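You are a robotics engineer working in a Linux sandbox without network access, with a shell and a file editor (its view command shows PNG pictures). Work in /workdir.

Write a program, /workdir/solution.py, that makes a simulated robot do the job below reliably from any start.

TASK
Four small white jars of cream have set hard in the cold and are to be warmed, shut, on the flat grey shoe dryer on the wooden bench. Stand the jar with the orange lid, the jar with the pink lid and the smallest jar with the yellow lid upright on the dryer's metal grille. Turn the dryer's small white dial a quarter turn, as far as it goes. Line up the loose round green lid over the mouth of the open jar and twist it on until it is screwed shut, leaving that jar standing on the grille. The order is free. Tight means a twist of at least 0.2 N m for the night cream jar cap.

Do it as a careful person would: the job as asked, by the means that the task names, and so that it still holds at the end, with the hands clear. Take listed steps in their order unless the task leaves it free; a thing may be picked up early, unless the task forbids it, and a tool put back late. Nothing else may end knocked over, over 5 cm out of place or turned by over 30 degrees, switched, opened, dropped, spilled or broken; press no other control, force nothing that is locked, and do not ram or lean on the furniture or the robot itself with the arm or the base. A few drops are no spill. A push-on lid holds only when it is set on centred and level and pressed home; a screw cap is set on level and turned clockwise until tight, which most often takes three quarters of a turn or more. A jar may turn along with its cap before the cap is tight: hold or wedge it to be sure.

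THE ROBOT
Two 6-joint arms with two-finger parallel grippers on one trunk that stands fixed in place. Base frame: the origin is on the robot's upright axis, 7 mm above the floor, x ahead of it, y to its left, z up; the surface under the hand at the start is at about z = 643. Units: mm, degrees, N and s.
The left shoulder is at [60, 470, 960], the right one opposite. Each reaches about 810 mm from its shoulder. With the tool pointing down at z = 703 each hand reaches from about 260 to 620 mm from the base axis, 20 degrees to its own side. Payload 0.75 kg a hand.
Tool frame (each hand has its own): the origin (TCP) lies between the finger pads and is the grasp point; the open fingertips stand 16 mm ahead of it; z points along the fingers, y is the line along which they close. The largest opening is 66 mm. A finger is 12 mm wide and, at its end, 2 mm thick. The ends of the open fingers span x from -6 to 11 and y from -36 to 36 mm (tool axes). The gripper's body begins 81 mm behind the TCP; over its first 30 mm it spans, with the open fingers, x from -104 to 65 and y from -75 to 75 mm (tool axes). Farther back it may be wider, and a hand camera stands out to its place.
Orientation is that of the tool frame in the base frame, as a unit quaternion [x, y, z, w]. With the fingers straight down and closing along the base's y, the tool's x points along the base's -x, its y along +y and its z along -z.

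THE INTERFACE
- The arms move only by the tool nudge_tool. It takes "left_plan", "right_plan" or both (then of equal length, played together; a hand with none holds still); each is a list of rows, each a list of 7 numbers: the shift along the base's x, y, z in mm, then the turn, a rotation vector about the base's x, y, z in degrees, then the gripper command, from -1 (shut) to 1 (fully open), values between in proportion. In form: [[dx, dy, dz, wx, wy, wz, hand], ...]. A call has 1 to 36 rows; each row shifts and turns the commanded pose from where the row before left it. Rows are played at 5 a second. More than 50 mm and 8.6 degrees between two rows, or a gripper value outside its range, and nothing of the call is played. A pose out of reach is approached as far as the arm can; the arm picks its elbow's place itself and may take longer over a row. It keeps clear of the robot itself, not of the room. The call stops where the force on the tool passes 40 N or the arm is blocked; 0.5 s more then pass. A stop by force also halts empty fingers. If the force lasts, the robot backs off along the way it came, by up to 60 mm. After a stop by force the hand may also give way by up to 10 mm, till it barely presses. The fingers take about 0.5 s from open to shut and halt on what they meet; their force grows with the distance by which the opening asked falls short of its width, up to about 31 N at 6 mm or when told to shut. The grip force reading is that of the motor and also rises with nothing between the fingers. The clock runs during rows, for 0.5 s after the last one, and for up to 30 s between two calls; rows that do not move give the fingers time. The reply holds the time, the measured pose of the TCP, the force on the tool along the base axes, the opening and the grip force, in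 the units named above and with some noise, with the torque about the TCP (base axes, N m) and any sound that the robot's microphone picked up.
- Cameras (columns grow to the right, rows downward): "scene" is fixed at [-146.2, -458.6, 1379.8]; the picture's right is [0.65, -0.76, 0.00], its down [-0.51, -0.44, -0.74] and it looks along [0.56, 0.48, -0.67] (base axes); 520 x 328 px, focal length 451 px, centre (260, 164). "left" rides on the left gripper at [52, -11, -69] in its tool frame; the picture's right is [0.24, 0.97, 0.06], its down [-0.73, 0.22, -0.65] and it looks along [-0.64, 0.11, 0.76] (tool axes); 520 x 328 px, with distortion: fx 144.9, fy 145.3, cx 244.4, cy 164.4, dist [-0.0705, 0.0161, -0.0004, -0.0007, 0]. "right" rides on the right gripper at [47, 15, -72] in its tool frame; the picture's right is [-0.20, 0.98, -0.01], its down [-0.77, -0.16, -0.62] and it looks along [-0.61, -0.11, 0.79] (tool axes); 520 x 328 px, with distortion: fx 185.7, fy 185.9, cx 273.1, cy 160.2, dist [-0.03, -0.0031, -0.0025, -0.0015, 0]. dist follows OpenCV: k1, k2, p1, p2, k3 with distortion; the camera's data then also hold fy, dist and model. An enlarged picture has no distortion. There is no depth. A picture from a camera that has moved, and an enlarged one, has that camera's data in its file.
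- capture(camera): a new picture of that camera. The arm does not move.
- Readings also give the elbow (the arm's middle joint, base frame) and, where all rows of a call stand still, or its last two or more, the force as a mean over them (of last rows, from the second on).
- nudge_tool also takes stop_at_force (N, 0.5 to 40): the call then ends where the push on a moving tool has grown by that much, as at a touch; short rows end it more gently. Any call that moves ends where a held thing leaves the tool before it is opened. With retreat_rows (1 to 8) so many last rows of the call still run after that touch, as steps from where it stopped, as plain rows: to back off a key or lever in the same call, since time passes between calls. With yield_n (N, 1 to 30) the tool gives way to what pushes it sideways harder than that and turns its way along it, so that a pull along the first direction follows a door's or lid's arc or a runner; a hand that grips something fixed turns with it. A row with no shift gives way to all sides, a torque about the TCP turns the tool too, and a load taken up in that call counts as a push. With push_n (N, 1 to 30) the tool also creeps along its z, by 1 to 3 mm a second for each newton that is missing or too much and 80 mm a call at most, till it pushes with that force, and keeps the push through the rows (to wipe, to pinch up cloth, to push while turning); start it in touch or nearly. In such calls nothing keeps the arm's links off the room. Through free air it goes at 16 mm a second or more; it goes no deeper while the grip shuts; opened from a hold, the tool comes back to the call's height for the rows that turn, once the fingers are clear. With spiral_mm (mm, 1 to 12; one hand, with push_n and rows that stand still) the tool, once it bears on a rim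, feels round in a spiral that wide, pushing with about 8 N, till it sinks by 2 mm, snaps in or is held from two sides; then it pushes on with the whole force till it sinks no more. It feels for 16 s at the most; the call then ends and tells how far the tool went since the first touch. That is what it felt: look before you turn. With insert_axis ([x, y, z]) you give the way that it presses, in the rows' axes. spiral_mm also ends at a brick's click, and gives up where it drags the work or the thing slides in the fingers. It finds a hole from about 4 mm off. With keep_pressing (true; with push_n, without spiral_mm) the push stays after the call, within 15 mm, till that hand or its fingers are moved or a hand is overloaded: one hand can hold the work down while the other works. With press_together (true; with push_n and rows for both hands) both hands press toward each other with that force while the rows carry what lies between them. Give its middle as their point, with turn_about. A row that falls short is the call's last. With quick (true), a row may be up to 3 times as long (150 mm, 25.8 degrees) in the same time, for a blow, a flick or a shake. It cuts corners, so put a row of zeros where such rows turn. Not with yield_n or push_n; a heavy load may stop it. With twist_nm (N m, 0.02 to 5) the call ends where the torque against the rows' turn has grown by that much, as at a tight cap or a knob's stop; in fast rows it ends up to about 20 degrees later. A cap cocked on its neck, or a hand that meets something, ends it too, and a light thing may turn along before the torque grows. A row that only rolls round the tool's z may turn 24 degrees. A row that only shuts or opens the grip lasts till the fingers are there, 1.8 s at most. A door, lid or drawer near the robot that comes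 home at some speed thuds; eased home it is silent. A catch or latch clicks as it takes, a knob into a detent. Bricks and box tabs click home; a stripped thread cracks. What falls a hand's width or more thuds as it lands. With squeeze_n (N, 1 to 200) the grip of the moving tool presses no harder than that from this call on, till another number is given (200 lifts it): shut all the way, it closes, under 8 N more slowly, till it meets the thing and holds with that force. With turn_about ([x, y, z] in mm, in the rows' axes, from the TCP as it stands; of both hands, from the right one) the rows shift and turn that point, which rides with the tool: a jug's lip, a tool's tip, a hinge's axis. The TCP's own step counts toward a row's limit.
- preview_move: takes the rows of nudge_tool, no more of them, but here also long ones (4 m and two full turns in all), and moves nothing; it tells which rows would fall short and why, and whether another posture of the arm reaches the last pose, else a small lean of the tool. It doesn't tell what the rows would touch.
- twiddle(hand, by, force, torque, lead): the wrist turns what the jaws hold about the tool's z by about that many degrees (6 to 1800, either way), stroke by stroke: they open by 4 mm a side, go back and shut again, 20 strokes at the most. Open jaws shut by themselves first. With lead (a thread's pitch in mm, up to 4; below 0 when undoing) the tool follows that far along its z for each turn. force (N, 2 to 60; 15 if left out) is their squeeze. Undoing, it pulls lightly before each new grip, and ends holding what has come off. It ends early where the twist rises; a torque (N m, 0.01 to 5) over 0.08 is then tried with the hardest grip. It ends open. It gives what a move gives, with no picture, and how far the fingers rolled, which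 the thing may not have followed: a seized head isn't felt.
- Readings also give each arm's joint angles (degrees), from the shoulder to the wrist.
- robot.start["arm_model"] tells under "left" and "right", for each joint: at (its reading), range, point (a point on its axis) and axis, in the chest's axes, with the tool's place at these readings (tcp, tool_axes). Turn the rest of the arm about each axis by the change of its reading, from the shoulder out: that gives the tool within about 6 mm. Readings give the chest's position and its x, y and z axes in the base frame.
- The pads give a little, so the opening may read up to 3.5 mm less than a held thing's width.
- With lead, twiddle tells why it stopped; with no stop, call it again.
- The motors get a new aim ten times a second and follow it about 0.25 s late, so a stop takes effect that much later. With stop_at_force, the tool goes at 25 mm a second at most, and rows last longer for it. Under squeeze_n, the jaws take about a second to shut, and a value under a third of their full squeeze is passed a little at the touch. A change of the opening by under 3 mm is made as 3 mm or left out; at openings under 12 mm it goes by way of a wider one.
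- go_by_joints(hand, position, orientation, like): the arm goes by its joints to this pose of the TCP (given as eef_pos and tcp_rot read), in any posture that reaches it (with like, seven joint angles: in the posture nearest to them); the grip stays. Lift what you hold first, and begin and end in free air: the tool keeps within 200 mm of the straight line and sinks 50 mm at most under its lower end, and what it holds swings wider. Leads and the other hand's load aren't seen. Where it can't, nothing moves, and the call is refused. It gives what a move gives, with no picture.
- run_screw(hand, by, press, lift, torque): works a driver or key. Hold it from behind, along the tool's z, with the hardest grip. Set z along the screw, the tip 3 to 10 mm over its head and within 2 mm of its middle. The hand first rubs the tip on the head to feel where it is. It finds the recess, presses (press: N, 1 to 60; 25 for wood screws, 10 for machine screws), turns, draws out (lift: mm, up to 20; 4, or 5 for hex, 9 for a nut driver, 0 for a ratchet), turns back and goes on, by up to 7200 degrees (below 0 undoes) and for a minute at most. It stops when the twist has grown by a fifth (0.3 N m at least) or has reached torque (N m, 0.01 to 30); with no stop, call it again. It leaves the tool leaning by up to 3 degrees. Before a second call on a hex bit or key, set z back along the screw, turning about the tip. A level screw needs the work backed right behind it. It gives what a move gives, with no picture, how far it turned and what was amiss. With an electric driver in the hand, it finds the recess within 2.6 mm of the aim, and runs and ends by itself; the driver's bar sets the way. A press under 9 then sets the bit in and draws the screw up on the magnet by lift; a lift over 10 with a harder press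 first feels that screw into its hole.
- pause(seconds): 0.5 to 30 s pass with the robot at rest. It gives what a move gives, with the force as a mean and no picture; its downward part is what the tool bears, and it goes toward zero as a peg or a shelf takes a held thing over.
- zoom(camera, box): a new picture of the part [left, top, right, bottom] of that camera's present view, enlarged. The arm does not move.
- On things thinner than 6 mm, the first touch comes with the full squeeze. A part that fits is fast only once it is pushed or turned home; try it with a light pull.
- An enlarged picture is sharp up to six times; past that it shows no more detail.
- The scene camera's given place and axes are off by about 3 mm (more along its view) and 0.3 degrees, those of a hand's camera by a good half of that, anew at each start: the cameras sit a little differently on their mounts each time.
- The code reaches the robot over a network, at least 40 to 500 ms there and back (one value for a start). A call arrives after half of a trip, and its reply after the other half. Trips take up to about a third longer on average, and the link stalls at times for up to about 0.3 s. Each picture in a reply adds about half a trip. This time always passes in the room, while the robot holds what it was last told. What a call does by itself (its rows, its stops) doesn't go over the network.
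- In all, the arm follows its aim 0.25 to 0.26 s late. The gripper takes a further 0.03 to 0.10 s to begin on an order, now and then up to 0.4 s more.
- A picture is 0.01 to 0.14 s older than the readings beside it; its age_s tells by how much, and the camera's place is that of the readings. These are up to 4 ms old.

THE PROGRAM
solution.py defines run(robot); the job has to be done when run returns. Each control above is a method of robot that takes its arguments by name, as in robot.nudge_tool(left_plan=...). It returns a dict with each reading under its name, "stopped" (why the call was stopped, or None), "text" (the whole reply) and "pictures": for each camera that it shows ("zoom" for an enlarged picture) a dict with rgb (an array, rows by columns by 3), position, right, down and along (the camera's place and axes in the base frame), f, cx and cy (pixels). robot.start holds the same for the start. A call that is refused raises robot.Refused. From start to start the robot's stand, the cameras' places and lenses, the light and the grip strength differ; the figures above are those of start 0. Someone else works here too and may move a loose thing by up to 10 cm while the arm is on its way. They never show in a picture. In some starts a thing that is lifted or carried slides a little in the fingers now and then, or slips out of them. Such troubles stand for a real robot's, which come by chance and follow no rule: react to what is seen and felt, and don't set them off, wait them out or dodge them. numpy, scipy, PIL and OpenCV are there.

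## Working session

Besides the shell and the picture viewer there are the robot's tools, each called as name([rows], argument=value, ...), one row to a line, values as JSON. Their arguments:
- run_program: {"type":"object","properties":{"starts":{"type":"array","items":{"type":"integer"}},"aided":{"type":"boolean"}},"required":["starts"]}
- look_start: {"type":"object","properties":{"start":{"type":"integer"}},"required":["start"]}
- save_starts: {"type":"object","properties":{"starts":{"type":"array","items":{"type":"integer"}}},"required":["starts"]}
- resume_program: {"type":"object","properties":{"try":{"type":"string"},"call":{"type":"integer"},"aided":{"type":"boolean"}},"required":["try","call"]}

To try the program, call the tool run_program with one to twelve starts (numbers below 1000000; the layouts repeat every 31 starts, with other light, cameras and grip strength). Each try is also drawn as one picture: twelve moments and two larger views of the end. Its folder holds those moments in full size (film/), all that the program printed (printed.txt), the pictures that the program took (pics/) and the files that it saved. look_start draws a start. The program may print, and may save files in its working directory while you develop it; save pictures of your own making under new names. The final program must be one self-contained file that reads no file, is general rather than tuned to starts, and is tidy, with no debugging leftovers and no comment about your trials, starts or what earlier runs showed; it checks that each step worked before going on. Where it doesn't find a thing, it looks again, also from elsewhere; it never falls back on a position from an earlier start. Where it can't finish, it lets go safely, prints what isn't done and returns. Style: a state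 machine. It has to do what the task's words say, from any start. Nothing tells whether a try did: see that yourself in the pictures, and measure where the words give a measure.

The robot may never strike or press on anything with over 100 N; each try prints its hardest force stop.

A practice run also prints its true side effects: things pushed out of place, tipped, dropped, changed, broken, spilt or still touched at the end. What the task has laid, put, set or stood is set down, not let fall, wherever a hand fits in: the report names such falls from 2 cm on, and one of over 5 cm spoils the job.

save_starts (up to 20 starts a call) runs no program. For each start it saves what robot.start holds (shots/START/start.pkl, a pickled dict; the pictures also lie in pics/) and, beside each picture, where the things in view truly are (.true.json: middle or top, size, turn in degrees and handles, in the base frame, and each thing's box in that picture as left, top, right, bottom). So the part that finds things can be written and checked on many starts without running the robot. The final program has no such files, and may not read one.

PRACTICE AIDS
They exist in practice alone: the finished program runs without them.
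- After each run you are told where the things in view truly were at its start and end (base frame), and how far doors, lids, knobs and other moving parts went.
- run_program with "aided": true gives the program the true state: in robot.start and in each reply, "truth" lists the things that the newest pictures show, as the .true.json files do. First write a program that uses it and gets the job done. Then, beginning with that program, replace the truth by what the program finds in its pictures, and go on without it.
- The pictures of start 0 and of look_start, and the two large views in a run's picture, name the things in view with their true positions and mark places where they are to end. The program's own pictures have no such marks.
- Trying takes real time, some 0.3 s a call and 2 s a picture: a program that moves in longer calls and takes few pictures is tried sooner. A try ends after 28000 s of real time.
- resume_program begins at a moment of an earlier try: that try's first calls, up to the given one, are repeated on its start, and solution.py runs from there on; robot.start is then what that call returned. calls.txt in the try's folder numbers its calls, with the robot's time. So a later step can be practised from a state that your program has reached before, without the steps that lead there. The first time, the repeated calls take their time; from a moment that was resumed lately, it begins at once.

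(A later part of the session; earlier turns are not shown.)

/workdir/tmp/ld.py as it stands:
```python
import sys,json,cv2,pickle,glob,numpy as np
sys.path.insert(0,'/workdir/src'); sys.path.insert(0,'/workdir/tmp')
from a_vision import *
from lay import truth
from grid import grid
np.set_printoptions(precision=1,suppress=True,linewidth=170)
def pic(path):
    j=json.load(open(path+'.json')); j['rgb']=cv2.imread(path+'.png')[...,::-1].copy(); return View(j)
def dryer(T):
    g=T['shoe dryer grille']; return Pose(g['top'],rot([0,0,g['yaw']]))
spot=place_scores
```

```bash
cd /workdir && grep -n "" runs/052_start18/log.txt | sed -n 1,110p | cut -c1-170; cat tmp/ov.py; python3 tmp/ov.py runs/052_start18 weak
```

```text
1:== SURVEY call 0 t 0 cpu 0
2:  noted orange[ 309. -114.]e2 yellow[315. -21.]e5 pink[-195. -120.]e2 green[ 93. -96.]e2
3:== FREE_LID call 11 t 12.3 cpu 1
4:== BRING_NEAR call 11 t 12.3 cpu 1
5:  plan right [ 31. -49. 110.] lean 0 q [ 42.  26. 106.   0.  49.  -0.] gap 93.0
6:  agree -0.69 [-22.7  -1.5   0.5]
7:  agree 0.57 [-2.8 -3.1  0.5]
8:  agree -0.65 [17.1 -4.8  0.5]
9:  correct [-2.8 -3.1  0.5] [1.3 1.6 0.5]
10:  noted orange[ 309. -114.]e2 yellow[315. -21.]e5 pink[-195. -120.]e2 green[ 93. -96.]e2
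11:  plan right [ 306. -110.  140.] lean 0 q [  3.  -7. 147.  -3.  40.   2.] gap 61.0
12:  noted orange[ 306. -111.]e2 yellow[312. -12.]e4 pink[-195. -120.]e2 green[ 90. -90.]e4 open[ 39. -36.]e132
13:  noted orange[ 306. -111.]e2 yellow[312. -12.]e4 pink[-195. -120.]e2 green[ 90. -90.]e4 open[ 39. -36.]e132
14:== TAKE_LID call 25 t 29.4 cpu 4
15:  plan right [ 88. -88.  26.] lean 0 q [ 42.  31. 122.  -3.  28.   2.] gap 10.0
16:  correct [-1.1  0.2  0.6] [-0.1 -0.  -0. ]
17:  measure green [ 89.9 -95.9  12.5] err [-0.7 -1.4 -0.7]
18:  measure green [ 90.3 -95.7  12.2] err [-0.3 -1.2 -1.1]
19:  shut 54.9 grip 25.0
20:  load [4.3 0.3 5.5] [ -0.1   0.1 -57. ] w 54.9 z 30.2 err [ 0.5 -1.4 -1.1]
21:== SET_LID call 43 t 50.4 cpu 5
22:  plan right [38. 48. 88.] lean 0 q [  34.   39.   87.   -3.   55. -140.] gap 64.0
23:  correct [ 0.3 -1.6 -0.4] [-0.1  0.7  0.1]
24:   weak spot 0.15
25:  noted orange[ 306. -111.]e2 yellow[312. -18.]e1 pink[-195. -120.]e2 open[-177.   -0.]e144
26:  noted orange[ 306. -111.]e2 yellow[312. -18.]e1 pink[-195. -120.]e2 open[-177.   -0.]e144
27:  measure open FAILED true at [-80.  -95.3  54. ] 
28:>> SET_LID: the open jar is not where it was
29:== RECOVER call 50 t 58.9 cpu 6
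30:  load [ 4.3 -0.2  5.2] [ -0.1   0.1 -57. ] w 54.9 z 82.8 err [ 0.3 -0.3 -0.5]
31:  plan right [ 87. -93.  27.] lean 0 q [ 42.  30. 123.  -3.  26.   3.] gap 11.0
32:  correct [-0.1  1.5 -0.9] [ 0.1 -0.5  0.1]
33:  load [4.2 0.2 5.4] [ -0.1   0.1 -57. ] w 54.9 z 35.3 err [-0.9 -1.4 -1. ]
34:  measure green [ 89.5 -95.3  12.1] err [ 0.  -1.8 -1.2]
35:== FREE_LID call 62 t 79.2 cpu 7
36:== BRING_NEAR call 62 t 79.2 cpu 7
37:  plan right [-175.   -0.   20.] lean 20 q [ 49.  60.  61.  13.  43. -41.] gap 17.0
38:   weak spot 0.25
39:  noted green[ 90. -95.]e2 orange[ 306. -111.]e2 yellow[312. -18.]e1 pink[-195. -114.]e5 open[-207.   54.]e202
40:  noted green[ 90. -95.]e2 orange[ 306. -111.]e2 yellow[312. -18.]e1 pink[-195. -114.]e5 open[-207.   54.]e202
41:  measure open FAILED true at [-80.  -95.3  54. ] 
42:  plan left [-208.   52.   20.] lean 20 q [46. 58. 65. -0. 37. -0.] gap 28.0
43:  plan left [-118.  -61.   94.] lean 16 q [60. 51. 63. -0. 50. -0.] gap 76.0
44:  agree -0.19 [-7.2 -6.4  1.2]
45:  agree -0.47 [12.8 -8.1  1.2]
46:  correct [-7.2 -6.4  1.2] [-0.7 -0.7  1.5]
47:  correct [ 1.6 -1.4 -0. ] [-0.3 -0.2 -0.1]
48:   weak spot 0.14
49:  noted green[ 90. -95.]e2 orange[ 306. -111.]e2 yellow[312. -18.]e1 pink[-195. -114.]e5 open[-117.   24.]e124
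50:  noted green[ 90. -95.]e2 orange[ 306. -111.]e2 yellow[312. -18.]e1 pink[-195. -114.]e5 open[ 324. -174.]e414
51:  measure open FAILED true at [-80.  -95.3  54. ] 
52:  plan right [ 323. -163.   16.] lean 30 q [ -1.  33. 137.  -3.  40.   3.] gap 21.0
53:   weak spot 0.22
54:  noted green[ 90. -95.]e2 orange[ 306. -114.]e1 yellow[312. -18.]e1 pink[-195. -114.]e5 open[ 147. -189.]e250
55:  noted green[ 90. -95.]e2 orange[ 306. -114.]e1 yellow[312. -18.]e1 pink[-195. -114.]e5 open[ 237. -189.]e334
56:  measure open FAILED true at [-80.  -95.3  54. ] 
57:  plan right [ 231. -180.   16.] lean 30 q [ 30.  33. 134.  -3.  42.   3.] gap 3.0
58:  correct [-0.5  0.   0.4] [-0.1 -0.   0.1]
59:   weak spot 0.25
60:  noted green[ 90. -95.]e2 orange[ 306. -114.]e1 yellow[312. -18.]e1 pink[-195. -114.]e5 open[  81. -186.]e191
61:  noted green[ 90. -95.]e2 orange[ 306. -114.]e1 yellow[312. -18.]e1 pink[-195. -114.]e5 open[  81. -186.]e191
62:  measure open FAILED true at [-80.  -95.3  54. ] 
63:  plan right [  81. -177.   18.] lean 20 q [ 45.  34. 123.  21.  39.  31.] gap 10.0
64:  correct [ 0.1  0.1 -0.5] [-0.1  0.1  0.1]
65:   weak spot 0.29
66:  noted green[ 90. -95.]e2 orange[ 306. -114.]e1 yellow[312. -18.]e1 pink[-195. -114.]e5 open[ -9. -60.]e79
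67:  noted green[ 90. -95.]e2 orange[ 306. -114.]e1 yellow[312. -18.]e1 pink[-195. -114.]e5 open[-21.  51.]e157
68:  measure open FAILED true at [-80.  -95.3  54. ] 
69:>> BRING_NEAR: the open jar is not where it seemed to be
70:== RECOVER call 117 t 140.8 cpu 18
71:== CHECK_JAR call 119 t 146.4 cpu 18
72:== TAKE_JAR call 119 t 146.4 cpu 18
73:  plan right [ 306. -112.  -14.] lean 20 q [  0.  37. 132.   3.  31.   6.] gap 18.0
74:  measure orange [ 306.4 -116.     5.9] err [-0.7 -2.3  0.6]
75:  measure orange [ 306.3 -115.7    5.8] err [-0.7 -2.   0.6]
76:  shut 45.3 grip 25.1
77:  load [  8.4   0.2 -16.5] [ 19.5  -0.3 -53.5] w 45.3 z 23.8 err [-0.5 -2.4  0.5]
78:== STAND_JAR call 134 t 165.2 cpu 19
79:  plan right [79. 55. 46.] lean 20 q [31. 53. 70. -6. 77. -4.] gap 19.0
80:  correct [ 0.5 -0.8  1.2] [ 0.  -0.2 -0.2]
81:  load [  8.4   0.2 -16.7] [ 19.5  -0.3 -53.5] w 45.3 z 81.0 err [ 0.  -1.7 -0.3]
82:  measure orange [76.7 56.2 54.5] err [ 0.5 -1.7 -0.7]
83:== CHECK_JAR call 151 t 186.6 cpu 19
84:== TAKE_JAR call 151 t 186.6 cpu 19
85:  plan right [312. -15. -25.] lean 10 q [ -0.  41. 118.  -3.  31.   3.] gap 9.0
86:  measure yellow [312.5 -19.4 -15.6] err [ 0.8 -2.5  1.1]
87:  measure yellow [311.9 -18.7 -15.8] err [ 0.2 -1.8  1. ]
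88:  shut 35.1 grip 25.4
89:  load [ 5.2  0.1 -8.3] [  9.6  -0.3 -56.2] w 35.1 z 1.9 err [ 0.5 -2.6  0.6]
90:== STAND_JAR call 167 t 209.1 cpu 21
91:  plan right [-63. -44.  34.] lean 10 q [50. 52. 72. -3. 65.  3.] gap 17.0
92:  correct [ 0.  -0.4  0.7] [ 0.1 -0.  -0.2]
93:  load [ 5.   0.2 -8.1] [  9.6  -0.3 -56.2] w 35.1 z 56.6 err [-0.3 -0.2 -0.7]
94:  MOVED night cream jar [ -84. -102.   26.] to [ -91. -117.   26.] tilt 0 call 180
95:  measure yellow [-61.6 -45.5  33. ] err [ 0.7 -0.9 -0.3]
96:== CHECK_JAR call 182 t 229.2 cpu 22
97:== TAKE_JAR call 182 t 229.2 cpu 22
98:  plan right [-199. -114.  -15.] lean 8 q [ 63.  63.  59.   1.  50. -20.] gap 18.0
99:  measure pink [-197.2 -117.6    3.1] err [ 0.2  1.1 -0.1]
100:  measure pink [-196.8 -117.6    2.4] err [ 0.7  1.1 -0.9]
101:  shut 55.2 grip 24.8
102:  load [  2.2   0.1 -17.8] [ -8.1  -0.2 -56.4] w 55.2 z 11.4 err [-0.4  1.3 -1.9]
103:== STAND_JAR call 197 t 247.5 cpu 23
104:  plan right [ -23. -103.   45.] lean 8 q [ 54.  33. 110.  -6.  29.  17.] gap 20.0
105:  correct [ 0.1  0.5 -0.3] [ 0.  -0.  -0.1]
106:  load [  2.2   0.1 -17.7] [ -8.1  -0.2 -56.4] w 55.2 z 75.8 err [-0.2 -0.9 -0.4]
107:  measure pink [ -24.5 -104.7   52.8] err [-0.4 -1.2 -0.5]
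108:== TURN_DIAL call 210 t 265.9 cpu 24
109:  plan right [ 182. -110.   63.] lean 0 q [ 31.  16. 139.  -3.  25. -56.] gap 7.0
110:  correct [-0.1 -1.  -1.4] [0.2 0.3 0.3]
# overlay: ov.py RUN TAG [name-substring] [first] [count]
from ld import *
TH={t.name:t for t in (PINK,ORANGE,YELLOW,LID,SHUT_JAR)}
ims=[]
a=sys.argv[1:]+['']*3
es=[e for r in a[0].split(',') for e in pickle.load(open(f'runs/{r}/data.pkl','rb')) if e['tag']==a[1] and a[2] in str(e['more'][:1])]
print(len(es)); i=int(a[3] or 0); es=es[i:i+int(a[4] or 8)]
for e in es:
    v=View(e['pic']); im=np.ascontiguousarray(v.rgb[...,::-1])
    if e['tag'] in('lid','held') and e['more'][4] is not None:
        th=TH[e['more'][0]]
        for p in v.project(round_outline(v.pose.p,e['more'][4],e['more'][2],lid_profile(th.radius),36)[0],v.pose):
            if np.isfinite(p).all(): cv2.circle(im,tuple(int(x) for x in p),1,(0,0,255),-1)
    ims.append(cv2.resize(im,(390,246),interpolation=cv2.INTER_AREA))
n=min(4,len(ims)); ims+=[ims[0]*0]*(-len(ims)%n)
cv2.imwrite('tmp/g.png',np.vstack([np.hstack(ims[i:i+n]) for i in range(0,len(ims),n)]))Traceback (most recent call last):
  File "/workdir/tmp/ov.py", line 6, in <module>
    es=[e for r in a[0].split(',') for e in pickle.load(open(f'runs/{r}/data.pkl','rb')) if e['tag']==a[1] and a[2] in str(e['more'][:1])]
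                                                        ~~~~^^^^^^^^^^^^^^^^^^^^^^^^^^^
FileNotFoundError: [Errno 2] No such file or directory: 'runs/runs/052_start18/data.pkl'
```

```bash
cd /workdir && cat src/a_vision.py | sed -n 1,400p
```

```text
"""Warm four jars of cream on a shoe dryer.

The program screws the green lid on the open jar, stands the other three jars on the grille and
turns the dial. The slats of the grille tell both hands where they truly are; the things are found
by their colours and outlines. Lengths are in mm and angles in degrees. The dryer's frame has its
origin on the middle of the grille, u (x) along the slats toward the console and v (y) to the back.
"""
import copy
import itertools
import math
from collections import Counter, namedtuple
from enum import Enum, auto

import cv2
import numpy as np
from scipy.optimize import least_squares
from scipy.spatial.transform import Rotation

UP = np.array([0.0, 0.0, 1.0])
DOWN = np.diag([-1.0, 1.0, -1.0])

# The dryer and what surrounds it, in the dryer's frame.
GRILLE_HEIGHT = 700.0
SLAT_PITCH = 20.0
SLAT_V = np.arange(15) * SLAT_PITCH - 136.5
SLAT_HALF_WIDTH = 4.5
SLAT_HALF_LENGTH = 130.0
BENCH = -50.0
BENCH_SPANS = (-222.0, 460.0), (-189.0, 225.0)
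DIAL_TOP = np.array([185.0, -110.0, 58.0])
FIXTURES = [
    ((-150, -160, BENCH), (220, 160, 0)),  # housing
    ((150, -160, BENCH), (220, 160, 40)),  # console
    ((-900, -900, -900), (900, 900, BENCH)),  # bench
    ((425, -900, BENCH), (900, 900, 160)),  # the bench's far end, where other things stand
    ((215, 185, BENCH), (330, 900, 200)),  # plug and cord
    ((-900, 240, BENCH), (900, 900, 900)),  # wall
    ((-2000, -600, -900), (-720, 900, 900)),  # the room's side, where the water heater hangs
]

# The things. A colour is a chroma against the grille's grey, with its spread along and across its hue.
Thing = namedtuple("Thing", "name radius height colour spread length", defaults=[0.0])
PINK = Thing("the jar with the pink lid", 28.95, 52.8, (0.41, 0.34), (0.18, 0.09))
ORANGE = Thing("the jar with the orange lid", 24.95, 54.8, (0.52, 0.85), (0.32, 0.15))
YELLOW = Thing("the jar with the yellow lid", 18.95, 32.8, (0.18, 0.78), (0.25, 0.09))
LID = Thing("the green lid", 27.95, 12.5, (-0.49, -0.21), (0.2, 0.12))
OPEN_JAR = Thing("the open jar", 27.0, 54.0, (0.04, 0.06), (0.25, 0.15))
SHUT_JAR = LID._replace(name="the jar with the green lid", height=58.3)
DIAL = OPEN_JAR._replace(name="the dial", radius=14.0, height=15.8)
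BENCH_JARS = ORANGE, YELLOW, PINK
THINGS = *BENCH_JARS, LID, OPEN_JAR, SHUT_JAR
# A jar on its side has a length, and the middle of its lid counts as its top.
LYING = {jar: jar._replace(height=jar.radius, length=jar.height) for jar in (SHUT_JAR, *BENCH_JARS)}
MOUTH = 23.15, 1.4  # radius of the foil in the open jar's top, and its depth

# The robot: its platform in the base frame, its hand in the tool's frame, and its soft joints.
PLATFORM = (-300, -605, 775), (185, 605, 840)
FULL_OPENING = 66.0
FINGERTIP = np.array([3.4, 0.0, 16.0])
FINGER_EDGES = (-2, -21, -28, -20), (9, 23, 29, 20), (33, 38, 40, 40), (35.5, 55, 61, 61)
HAND_BOXES = [
    ((-20, -76, -99), (24, 76, -79)),  # rail
    ((24, -24, -93), (62, 24, -71)),  # camera
    ((-114, -23, -140), (-38, 23, -97)),  # bracket
    ((-42, -42, -200), (42, 42, -120)),  # wrist
]
JOINT_PLAY = np.array([0.06, 0.92, 0.22, 0.04, 0.06, 0.08])
JOINT_ERROR = np.array([0.7, 0.5, 0.4, 2.0, 1.3, 2.0])
JOINT_GIVE = np.array([0.0, 0.22, 0.25, 0.0, 0.0, 0.0])


# ------------------------------------------------------------------------------ geometry


def unit(v):
    return v / np.linalg.norm(v)


def rot(vector):
    """Rotation matrix of a rotation vector in degrees."""
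    return Rotation.from_rotvec(np.asarray(vector, float), degrees=True).as_matrix()


def rotvec(matrix):
    return Rotation.from_matrix(matrix).as_rotvec(degrees=True)


def wrap(degrees):
    return (degrees + 180.0) % 360.0 - 180.0


def heading(v):
    return math.degrees(math.atan2(v[1], v[0]))


def swing(a, b):
    """The rotation vector that takes direction a to direction b."""
    axis = np.cross(a, b)
    size = np.linalg.norm(axis)
    return axis / max(size, 1e-9) * math.degrees(math.atan2(size, a @ b))


def circle(axis, count):
    """Unit vectors evenly spaced round an axis."""
    first = unit(np.cross(axis, [1.0, 0.3, 0.1]))
    angles = np.arange(count) * 2 * np.pi / count
    return np.outer(np.cos(angles), first) + np.outer(np.sin(angles), np.cross(axis, first))


def soften(misses, scale):
    """Residuals for a least-squares fit in which misses beyond scale count ever less."""
    return np.sign(misses) * scale * np.sqrt(np.log1p((misses / scale) ** 2))


def cube(middle, half):
    return middle + half * np.stack(np.meshgrid(*[[-1.0, 0.0, 1.0]] * 3), -1).reshape(-1, 3)


class Pose:
    """A rigid transform: a place p and axes R."""

    def __init__(self, p, R):
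        self.p = np.array(p, float)
        self.R = np.array(R, float)

    def __matmul__(self, other):
        return Pose(self.apply(other.p), self.R @ other.R)

    def inv(self):
        return Pose(-self.R.T @ self.p, self.R.T)

    def apply(self, points):
        return np.asarray(points, float) @ self.R.T + self.p

    def local(self, points):
        return (np.asarray(points, float) - self.p) @ self.R

    def moved(self, shift=(0, 0, 0), turn=(0, 0, 0), about=None):
        """This pose turned about a point (its own origin by default), then shifted."""
        about = self.p if about is None else np.asarray(about, float)
        Q = rot(turn)
        return Pose(about + Q @ (self.p - about) + shift, Q @ self.R)


def pick(image, px):
    """Values of image at pixel coordinates; NaN outside the picture."""
    flat = np.nan_to_num(px - 0.5, nan=-10.0).clip(-10, 1e4).reshape(-1, 2).astype(np.float32)
    grid = np.pad(flat, ((0, -len(flat) % 256), (0, 0))).reshape(-1, 256, 2)
    out = cv2.remap(image, grid, None, cv2.INTER_LINEAR, borderValue=(np.nan,) * 4)
    return out.reshape(grid.size // 2, -1)[:len(flat)].reshape(px.shape[:-1] + image.shape[2:])


class View:
    """A picture with its lens and the camera's pose as it was read."""

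    def __init__(self, picture):
        axes = np.column_stack([picture["right"], picture["down"], picture["along"]])
        self.pose = Pose(picture["position"], Rotation.from_matrix(axes).as_matrix())
        self.rgb = np.asarray(picture["rgb"])
        self.height, self.width = self.rgb.shape[:2]
        self.f = np.array([picture["f"], picture.get("fy", picture["f"])], float)
        self.centre = np.array([picture["cx"], picture["cy"]], float)
        self.dist = np.array(picture.get("dist", np.zeros(5)), float)
        self.plain = self.rgb.astype(np.float32) / 255.0
        self.log = np.log(self.rgb.astype(np.float32) + 6.0)

    def project(self, points, pose):
        """Pixel coordinates of points for a camera at pose; NaN where out of the lens's field."""
        q = pose.local(points)
        depth = np.where(q[..., 2] > 1.0, q[..., 2], np.nan)
        x, y = q[..., 0] / depth, q[..., 1] / depth
        if self.dist.any():
            k1, k2, p1, p2, k3 = self.dist
            r2 = x * x + y * y
            r2 = np.where(r2 < 4.0, r2, np.nan)
            gain = 1 + r2 * (k1 + r2 * (k2 + r2 * k3))
            x, y = (x * gain + 2 * p1 * x * y + p2 * (r2 + 2 * x * x),
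                    y * gain + p1 * (r2 + 2 * y * y) + 2 * p2 * x * y)
        return np.stack([x, y], -1) * self.f + self.centre

    def sample(self, image, points, pose):
        """Values of image at the points' projections; NaN outside the picture."""
        return pick(image, self.project(points, pose))

    def slat_image(self):
        """High where the surface is brighter and warmer, as the slats are against the housing."""
        warm = cv2.GaussianBlur(self.log[..., 0] - self.log[..., 2], (0, 0), 0.7)
        return self.log.mean(2) + 2.0 * warm


def plane_grid(us, vs, z=0.0):
    u, v = np.meshgrid(us, vs)
    return np.stack([u, v, np.full_like(u, z)], -1)


def stripes(flat, step):
    """The stripes of a flattened picture, with shading and strong edges evened out."""
    seen = np.isfinite(flat).astype(np.float32)
    flat = np.nan_to_num(flat)
    sigma = 0.4 * SLAT_PITCH / step

    def mean(image):
        return cv2.GaussianBlur(image * seen, (0, 0), sigma) / (cv2.GaussianBlur(seen, (0, 0), sigma) + 1e-3)

    band = flat - mean(flat)
    return band / np.sqrt(mean(band * band) + 0.05 ** 2) * seen


def stripe_peak(band, step, max_turn, max_scale):
    """Strength, direction (degrees off the rows' normal) and relative period of the stripes."""
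    size = 512
    spectrum = np.abs(np.fft.rfft2(band.T, (size, size)))
    fu = np.fft.fftfreq(size, step)[:, None]
    fv = np.fft.rfftfreq(size, step)[None, :]
    period = 1.0 / (np.hypot(fu, fv) * SLAT_PITCH + 1e-9)
    turn = np.degrees(np.arctan2(-fu, fv))
    spectrum[(np.abs(turn) > max_turn) | (np.abs(period - 1) > max_scale)] = 0
    i = np.unravel_index(spectrum.argmax(), spectrum.shape)
    return spectrum[i], turn[i], period[i]


def coarse_grille(view, pose, pivot, max_tilt):
    """Camera pose in the dryer's frame to within a few mm, from a guess that is degrees off."""
    image, step = view.slat_image(), 2.5
    span = np.arange(-170.0, 171.0, step)
    grid = plane_grid(span, span)

    def trial(tilt):
        band = stripes(view.sample(image, grid, pose.moved(turn=[*tilt, 0], about=pivot)), step)
        return stripe_peak(band, step, 12.0, 0.15)

    tilt = np.zeros(2)
    for reach, count in ((max_tilt, 7), (max_tilt / 4, 5), (max_tilt / 12, 3)) if max_tilt else ():
        offsets = np.linspace(-reach, reach, count)
        tilts = [tilt + (a, b) for a in offsets for b in offsets]
        tilt = max(tilts, key=lambda t: trial(t)[0])
    _, turn, period = trial(tilt)
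    pose = pose.moved(turn=[*tilt, -turn], about=pivot)
    return pose.moved(shift=[0, 0, pose.p[2] * (1 / period - 1)])


def spot_dryer(view):
    """Rough pose of the grille, from the strongest patch of stripes at about its height."""
    step = 4.0
    xs, ys = np.arange(100.0, 1100.0, step), np.arange(-1100.0, 1100.0, step)
    grid = plane_grid(xs, ys, GRILLE_HEIGHT)
    band = stripes(view.sample(view.slat_image(), grid, view.pose), step)
    best = (0.0,)
    for yaw in np.arange(-180.0, 0.0, 3.0):
        across = rot([0, 0, yaw])[:, 1]
        phase = (grid @ across * 2 * np.pi / SLAT_PITCH).astype(np.float32)
        power = np.hypot(*(cv2.blur(band * wave(phase), (50, 50)) for wave in (np.cos, np.sin)))
        i = np.unravel_index(power.argmax(), power.shape)
        if power[i] > best[0]:
            best = power[i], grid[i], yaw + (0.0 if grid[i] @ across > 0 else 180.0)
    return Pose(best[1], rot([0, 0, best[2]])) if best[0] > 0.1 else None


def place_slats(view, pose, reach):
    """The camera's pose shifted along the grille so that all the stripes fall on slats."""
    step = 2.0
    us, vs = np.arange(-130.0, 131.0, step), np.arange(-146.0, 154.0, step)
    wide = [np.arange(t[0] - reach, t[-1] + reach + 1, step) for t in (us, vs)]
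    flat = view.sample(view.slat_image(), plane_grid(*wide), pose)
    band, seen = stripes(flat, step), np.isfinite(flat).astype(np.float32)
    wave = np.tile(np.cos(2 * np.pi * (vs - SLAT_V[0]) / SLAT_PITCH)[:, None], len(us)).astype(np.float32)
    match, cover = (cv2.matchTemplate(a, b, cv2.TM_CCORR) for a, b in ((band, wave), (seen, wave * wave)))
    score = match - 0.5 * match.max() / cover.max() * cover
    shifts = plane_grid(*[np.arange(-reach, reach + 1, step)] * 2)
    score -= 0.01 * score.max() * np.linalg.norm(shifts, axis=-1) / SLAT_PITCH
    return pose.moved(-shifts[np.unravel_index(score.argmax(), score.shape)])


def best_match(profiles, template, step):
    """Offset from the middle, correlation and contrast of template's best match in each profile."""
    template = template - template.mean()
    template /= np.linalg.norm(template)
    windows = np.lib.stride_tricks.sliding_window_view(profiles, len(template), -1)
    gain = windows @ template
    spread = windows.std(-1) * math.sqrt(len(template))
    match = np.nan_to_num(gain / (spread + 0.01), nan=-1.0)
    i = match.argmax(-1)[..., None].clip(1, match.shape[-1] - 2)
    a, b, c = (np.take_along_axis(match, i + k, -1)[..., 0] for k in (-1, 0, 1))
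    is_peak = (b >= a) & (b >= c) & (a > -1) & (c > -1)
    fraction = (0.5 * (a - c) / np.minimum(a - 2 * b + c, -1e-9)).clip(-1, 1)
    offset = (i[..., 0] + fraction - (match.shape[-1] - 1) / 2) * step
    contrast = np.nan_to_num(np.take_along_axis(gain, i, -1)[..., 0]) / math.sqrt(len(template))
    return offset, np.where(is_peak, b, -1.0), contrast


def slat_marks(view, image, pose, reach, end_reach):
    """Points seen on the slats' middle lines and ends: (points, axis measured, true value)."""
    step = 0.5
    us = np.arange(-115.0, 116.0, 10.0)
    t = np.arange(-13 - reach, 13.01 + reach, step)
    u, v, du, dv = np.meshgrid(us, SLAT_V, np.linspace(-4, 4, 5), t, indexing="ij")
    profiles = view.sample(image, np.stack([u + du, v + dv, 0 * u], -1), pose).mean(2)
    t = np.arange(-13, 13.01, step)
    offset, match, contrast = best_match(profiles, np.clip(SLAT_HALF_WIDTH - np.abs(t), -1, 1), step)
    good = (match > 0.8) & (contrast > 0.03)
    u, v = u[:, :, 0, 0][good], v[:, :, 0, 0][good]
    lines = np.column_stack([u, v + offset[good], 0 * u, np.ones_like(u), v])

    t = np.arange(-10 - end_reach, 10.01 + end_reach, step)
    across = np.array([-11, -9, -2.5, -1, 1, 2.5, 9, 11])
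    side, v, dv, du = np.meshgrid([-1.0, 1.0], SLAT_V, across, t, indexing="ij")
    values = view.sample(image, np.stack([side * (SLAT_HALF_LENGTH + du), v + dv, 0 * v], -1), pose)
    profiles = np.einsum("ijkl,k->ijl", values, np.where(np.abs(across) < 5, 0.25, -0.25))
    offset, match, contrast = best_match(profiles, np.clip(-np.arange(-10, 10.01, step), -1, 1), step)
    outside = (side[:, :, 0] * 0 + t > offset[..., None] + 3) & (t < offset[..., None] + 10)
    rest = np.abs(np.nansum(profiles * outside, -1)) / np.maximum(outside.sum(-1), 1)
    good = (match > 0.8) & (contrast > 0.03) & (rest < 0.7 * contrast)
    good[1] &= pose.p[0] - SLAT_HALF_LENGTH < 0.45 * pose.p[2]  # or else the console hides these ends
    side, v = side[:, :, 0, 0][good], v[:, :, 0, 0][good]
    ends = np.column_stack([side * (SLAT_HALF_LENGTH + offset[good]), v, 0 * v, 0 * v, side * SLAT_HALF_LENGTH])
    return lines, ends


def fit_grille(view, pose, pivot, prior):
    """Refine the camera's pose in the dryer's frame on the slats. Returns pose and marks used."""
    image, guess, x = view.slat_image(), pose, np.zeros(6)
    for reach, end_reach, soft in ((6, 4, 1.0), (5, np.clip(prior[0], 4, 20), 1.0), (3, 4, 0.5), (2, 2, 0.3)):
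        lines, ends = slat_marks(view, image, pose, reach, end_reach)
        marks = np.vstack([lines, ends])
        if len(lines) < 25:
            return None
        rays = pose.local(marks[:, :3])
        axis, rows = marks[:, 3].astype(int), np.arange(len(marks))
        weight = np.clip(np.median(np.linalg.norm(rays, axis=1)) / np.linalg.norm(rays, axis=1), 0.3, 2.0)

        def misses(x):
            camera = guess.moved(x[:3], x[3:], pivot)
            d = rays @ camera.R.T
            hits = camera.p - d * (camera.p[2] / d[:, 2:])
            return (hits[rows, axis] - marks[:, 4]) * weight

        x = least_squares(lambda x: np.r_[misses(x), 0.3 * x / prior], x, loss="cauchy", f_scale=soft).x
        pose = guess.moved(x[:3], x[3:], pivot)
    close = np.abs(misses(x)) < 1.0
    return pose, close[:len(lines)].sum(), close[len(lines):].sum()


def miscount(view, pose):
    """By how many slats the stripes in the picture lie beyond those of the model.

    A slat stands out from the gaps beside it, and looks like the next one toward the middle.
    The right count also puts the dial in its place.
    """
    image = view.slat_image()
    us, vs = np.arange(-120.0, 121.0, 4.0), SLAT_V[0] + SLAT_PITCH * np.arange(-3, len(SLAT_V) + 3)

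    def at(outward):
        grids = [plane_grid(us + du, vs + np.sign(vs) * outward) for du in (-1.5, 0, 1.5)]
        return view.sample(image, grids, pose).mean(0)

    usual = np.nanmedian((at(0) - at(-10))[4:-4]).clip(0.03)
    inner, outer = (at(0) - at(-10)) / usual, (at(0) - at(10)) / usual
    alike = 1.5 - np.maximum(np.abs(at(0) - at(-20)), np.abs(at(6) - at(-14))) / usual
    rows = sum(np.nan_to_num(np.minimum(inner, test).clip(0, 1), nan=0.5).mean(1) for test in (outer, alike))
    dials = [dial_score(view, pose.moved([0.0, -SLAT_PITCH * slats, 0.0])) for slats in range(-3, 4)]
    return int(np.argmax(np.convolve(rows, np.ones(len(SLAT_V)), "valid") + 3.0 * np.array(dials))) - 3


def search_grille(view, pose, pivot, prior, max_tilt, reach):
    """Like fit_grille, from a guess that may be degrees and centimetres off. It may be out by a whole slat."""
    return fit_grille(view, place_slats(view, coarse_grille(view, pose, pivot, max_tilt), reach), pivot, prior)


def fall(differences):
    """How much an image of one channel falls off, or how much one of three channels changes."""
    differences = np.nan_to_num(differences)
    return differences[..., 0] if differences.shape[-1] == 1 else np.sqrt((differences ** 2).mean(-1))


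def edge_offsets(image, px, normals, reach, least):
    """How far along each normal image falls most steeply; NaN where it falls by less than least."""
    t = np.arange(-reach - 3.0, reach + 3.01, 0.5)[:, None]
    lines = [(px + normals[:, ::-1] * [side, -side])[:, None] + t * normals[:, None] for side in (-1.0, 0.0, 1.0)]
    profiles = pick(np.atleast_3d(image), np.array(lines)).mean(0)
    kernel = np.array([1, 2, 3, 4, 4, 3, 0, -3, -4, -4, -3, -2, -1]) / 17.0
    falls = fall(np.lib.stride_tricks.sliding_window_view(profiles, len(kernel), 1) @ kernel)
    i = falls.argmax(1).clip(1, falls.shape[1] - 2)
    a, b, c = (falls[np.arange(len(i)), i + k] for k in (-1, 0, 1))
    offset = (i + (0.5 * (a - c) / np.minimum(a - 2 * b + c, -1e-9)).clip(-1, 1)) * 0.5 - reach
    return np.where((b > least) & (b >= a) & (b >= c), offset, np.nan)


def edge_pixels(view, camera, points, tangents, inner):
    """Pixels of points on an outline, and its normals there, pointing away from the inner points."""
    px = view.project(points, camera)
    normals = (view.project(points + 0.2 * tangents, camera) - px)[:, ::-1] * [1, -1]
    normals /= np.linalg.norm(normals, axis=1, keepdims=True) + 1e-12
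    return px, normals * np.sign(((px - view.project(inner, camera)) * normals).sum(1))[:, None]


def fit_shape(view, camera, image, least, shape, shifts, spread):
    """Fit shape(x) -> (points, tangents, inner points) to where image falls off outward by least or more.

    The first three parameters shift the shape. The fit starts from the best of the given shifts and
    ends on the edges of the plain picture. Returns x and which points of the outline lie on an edge.
```

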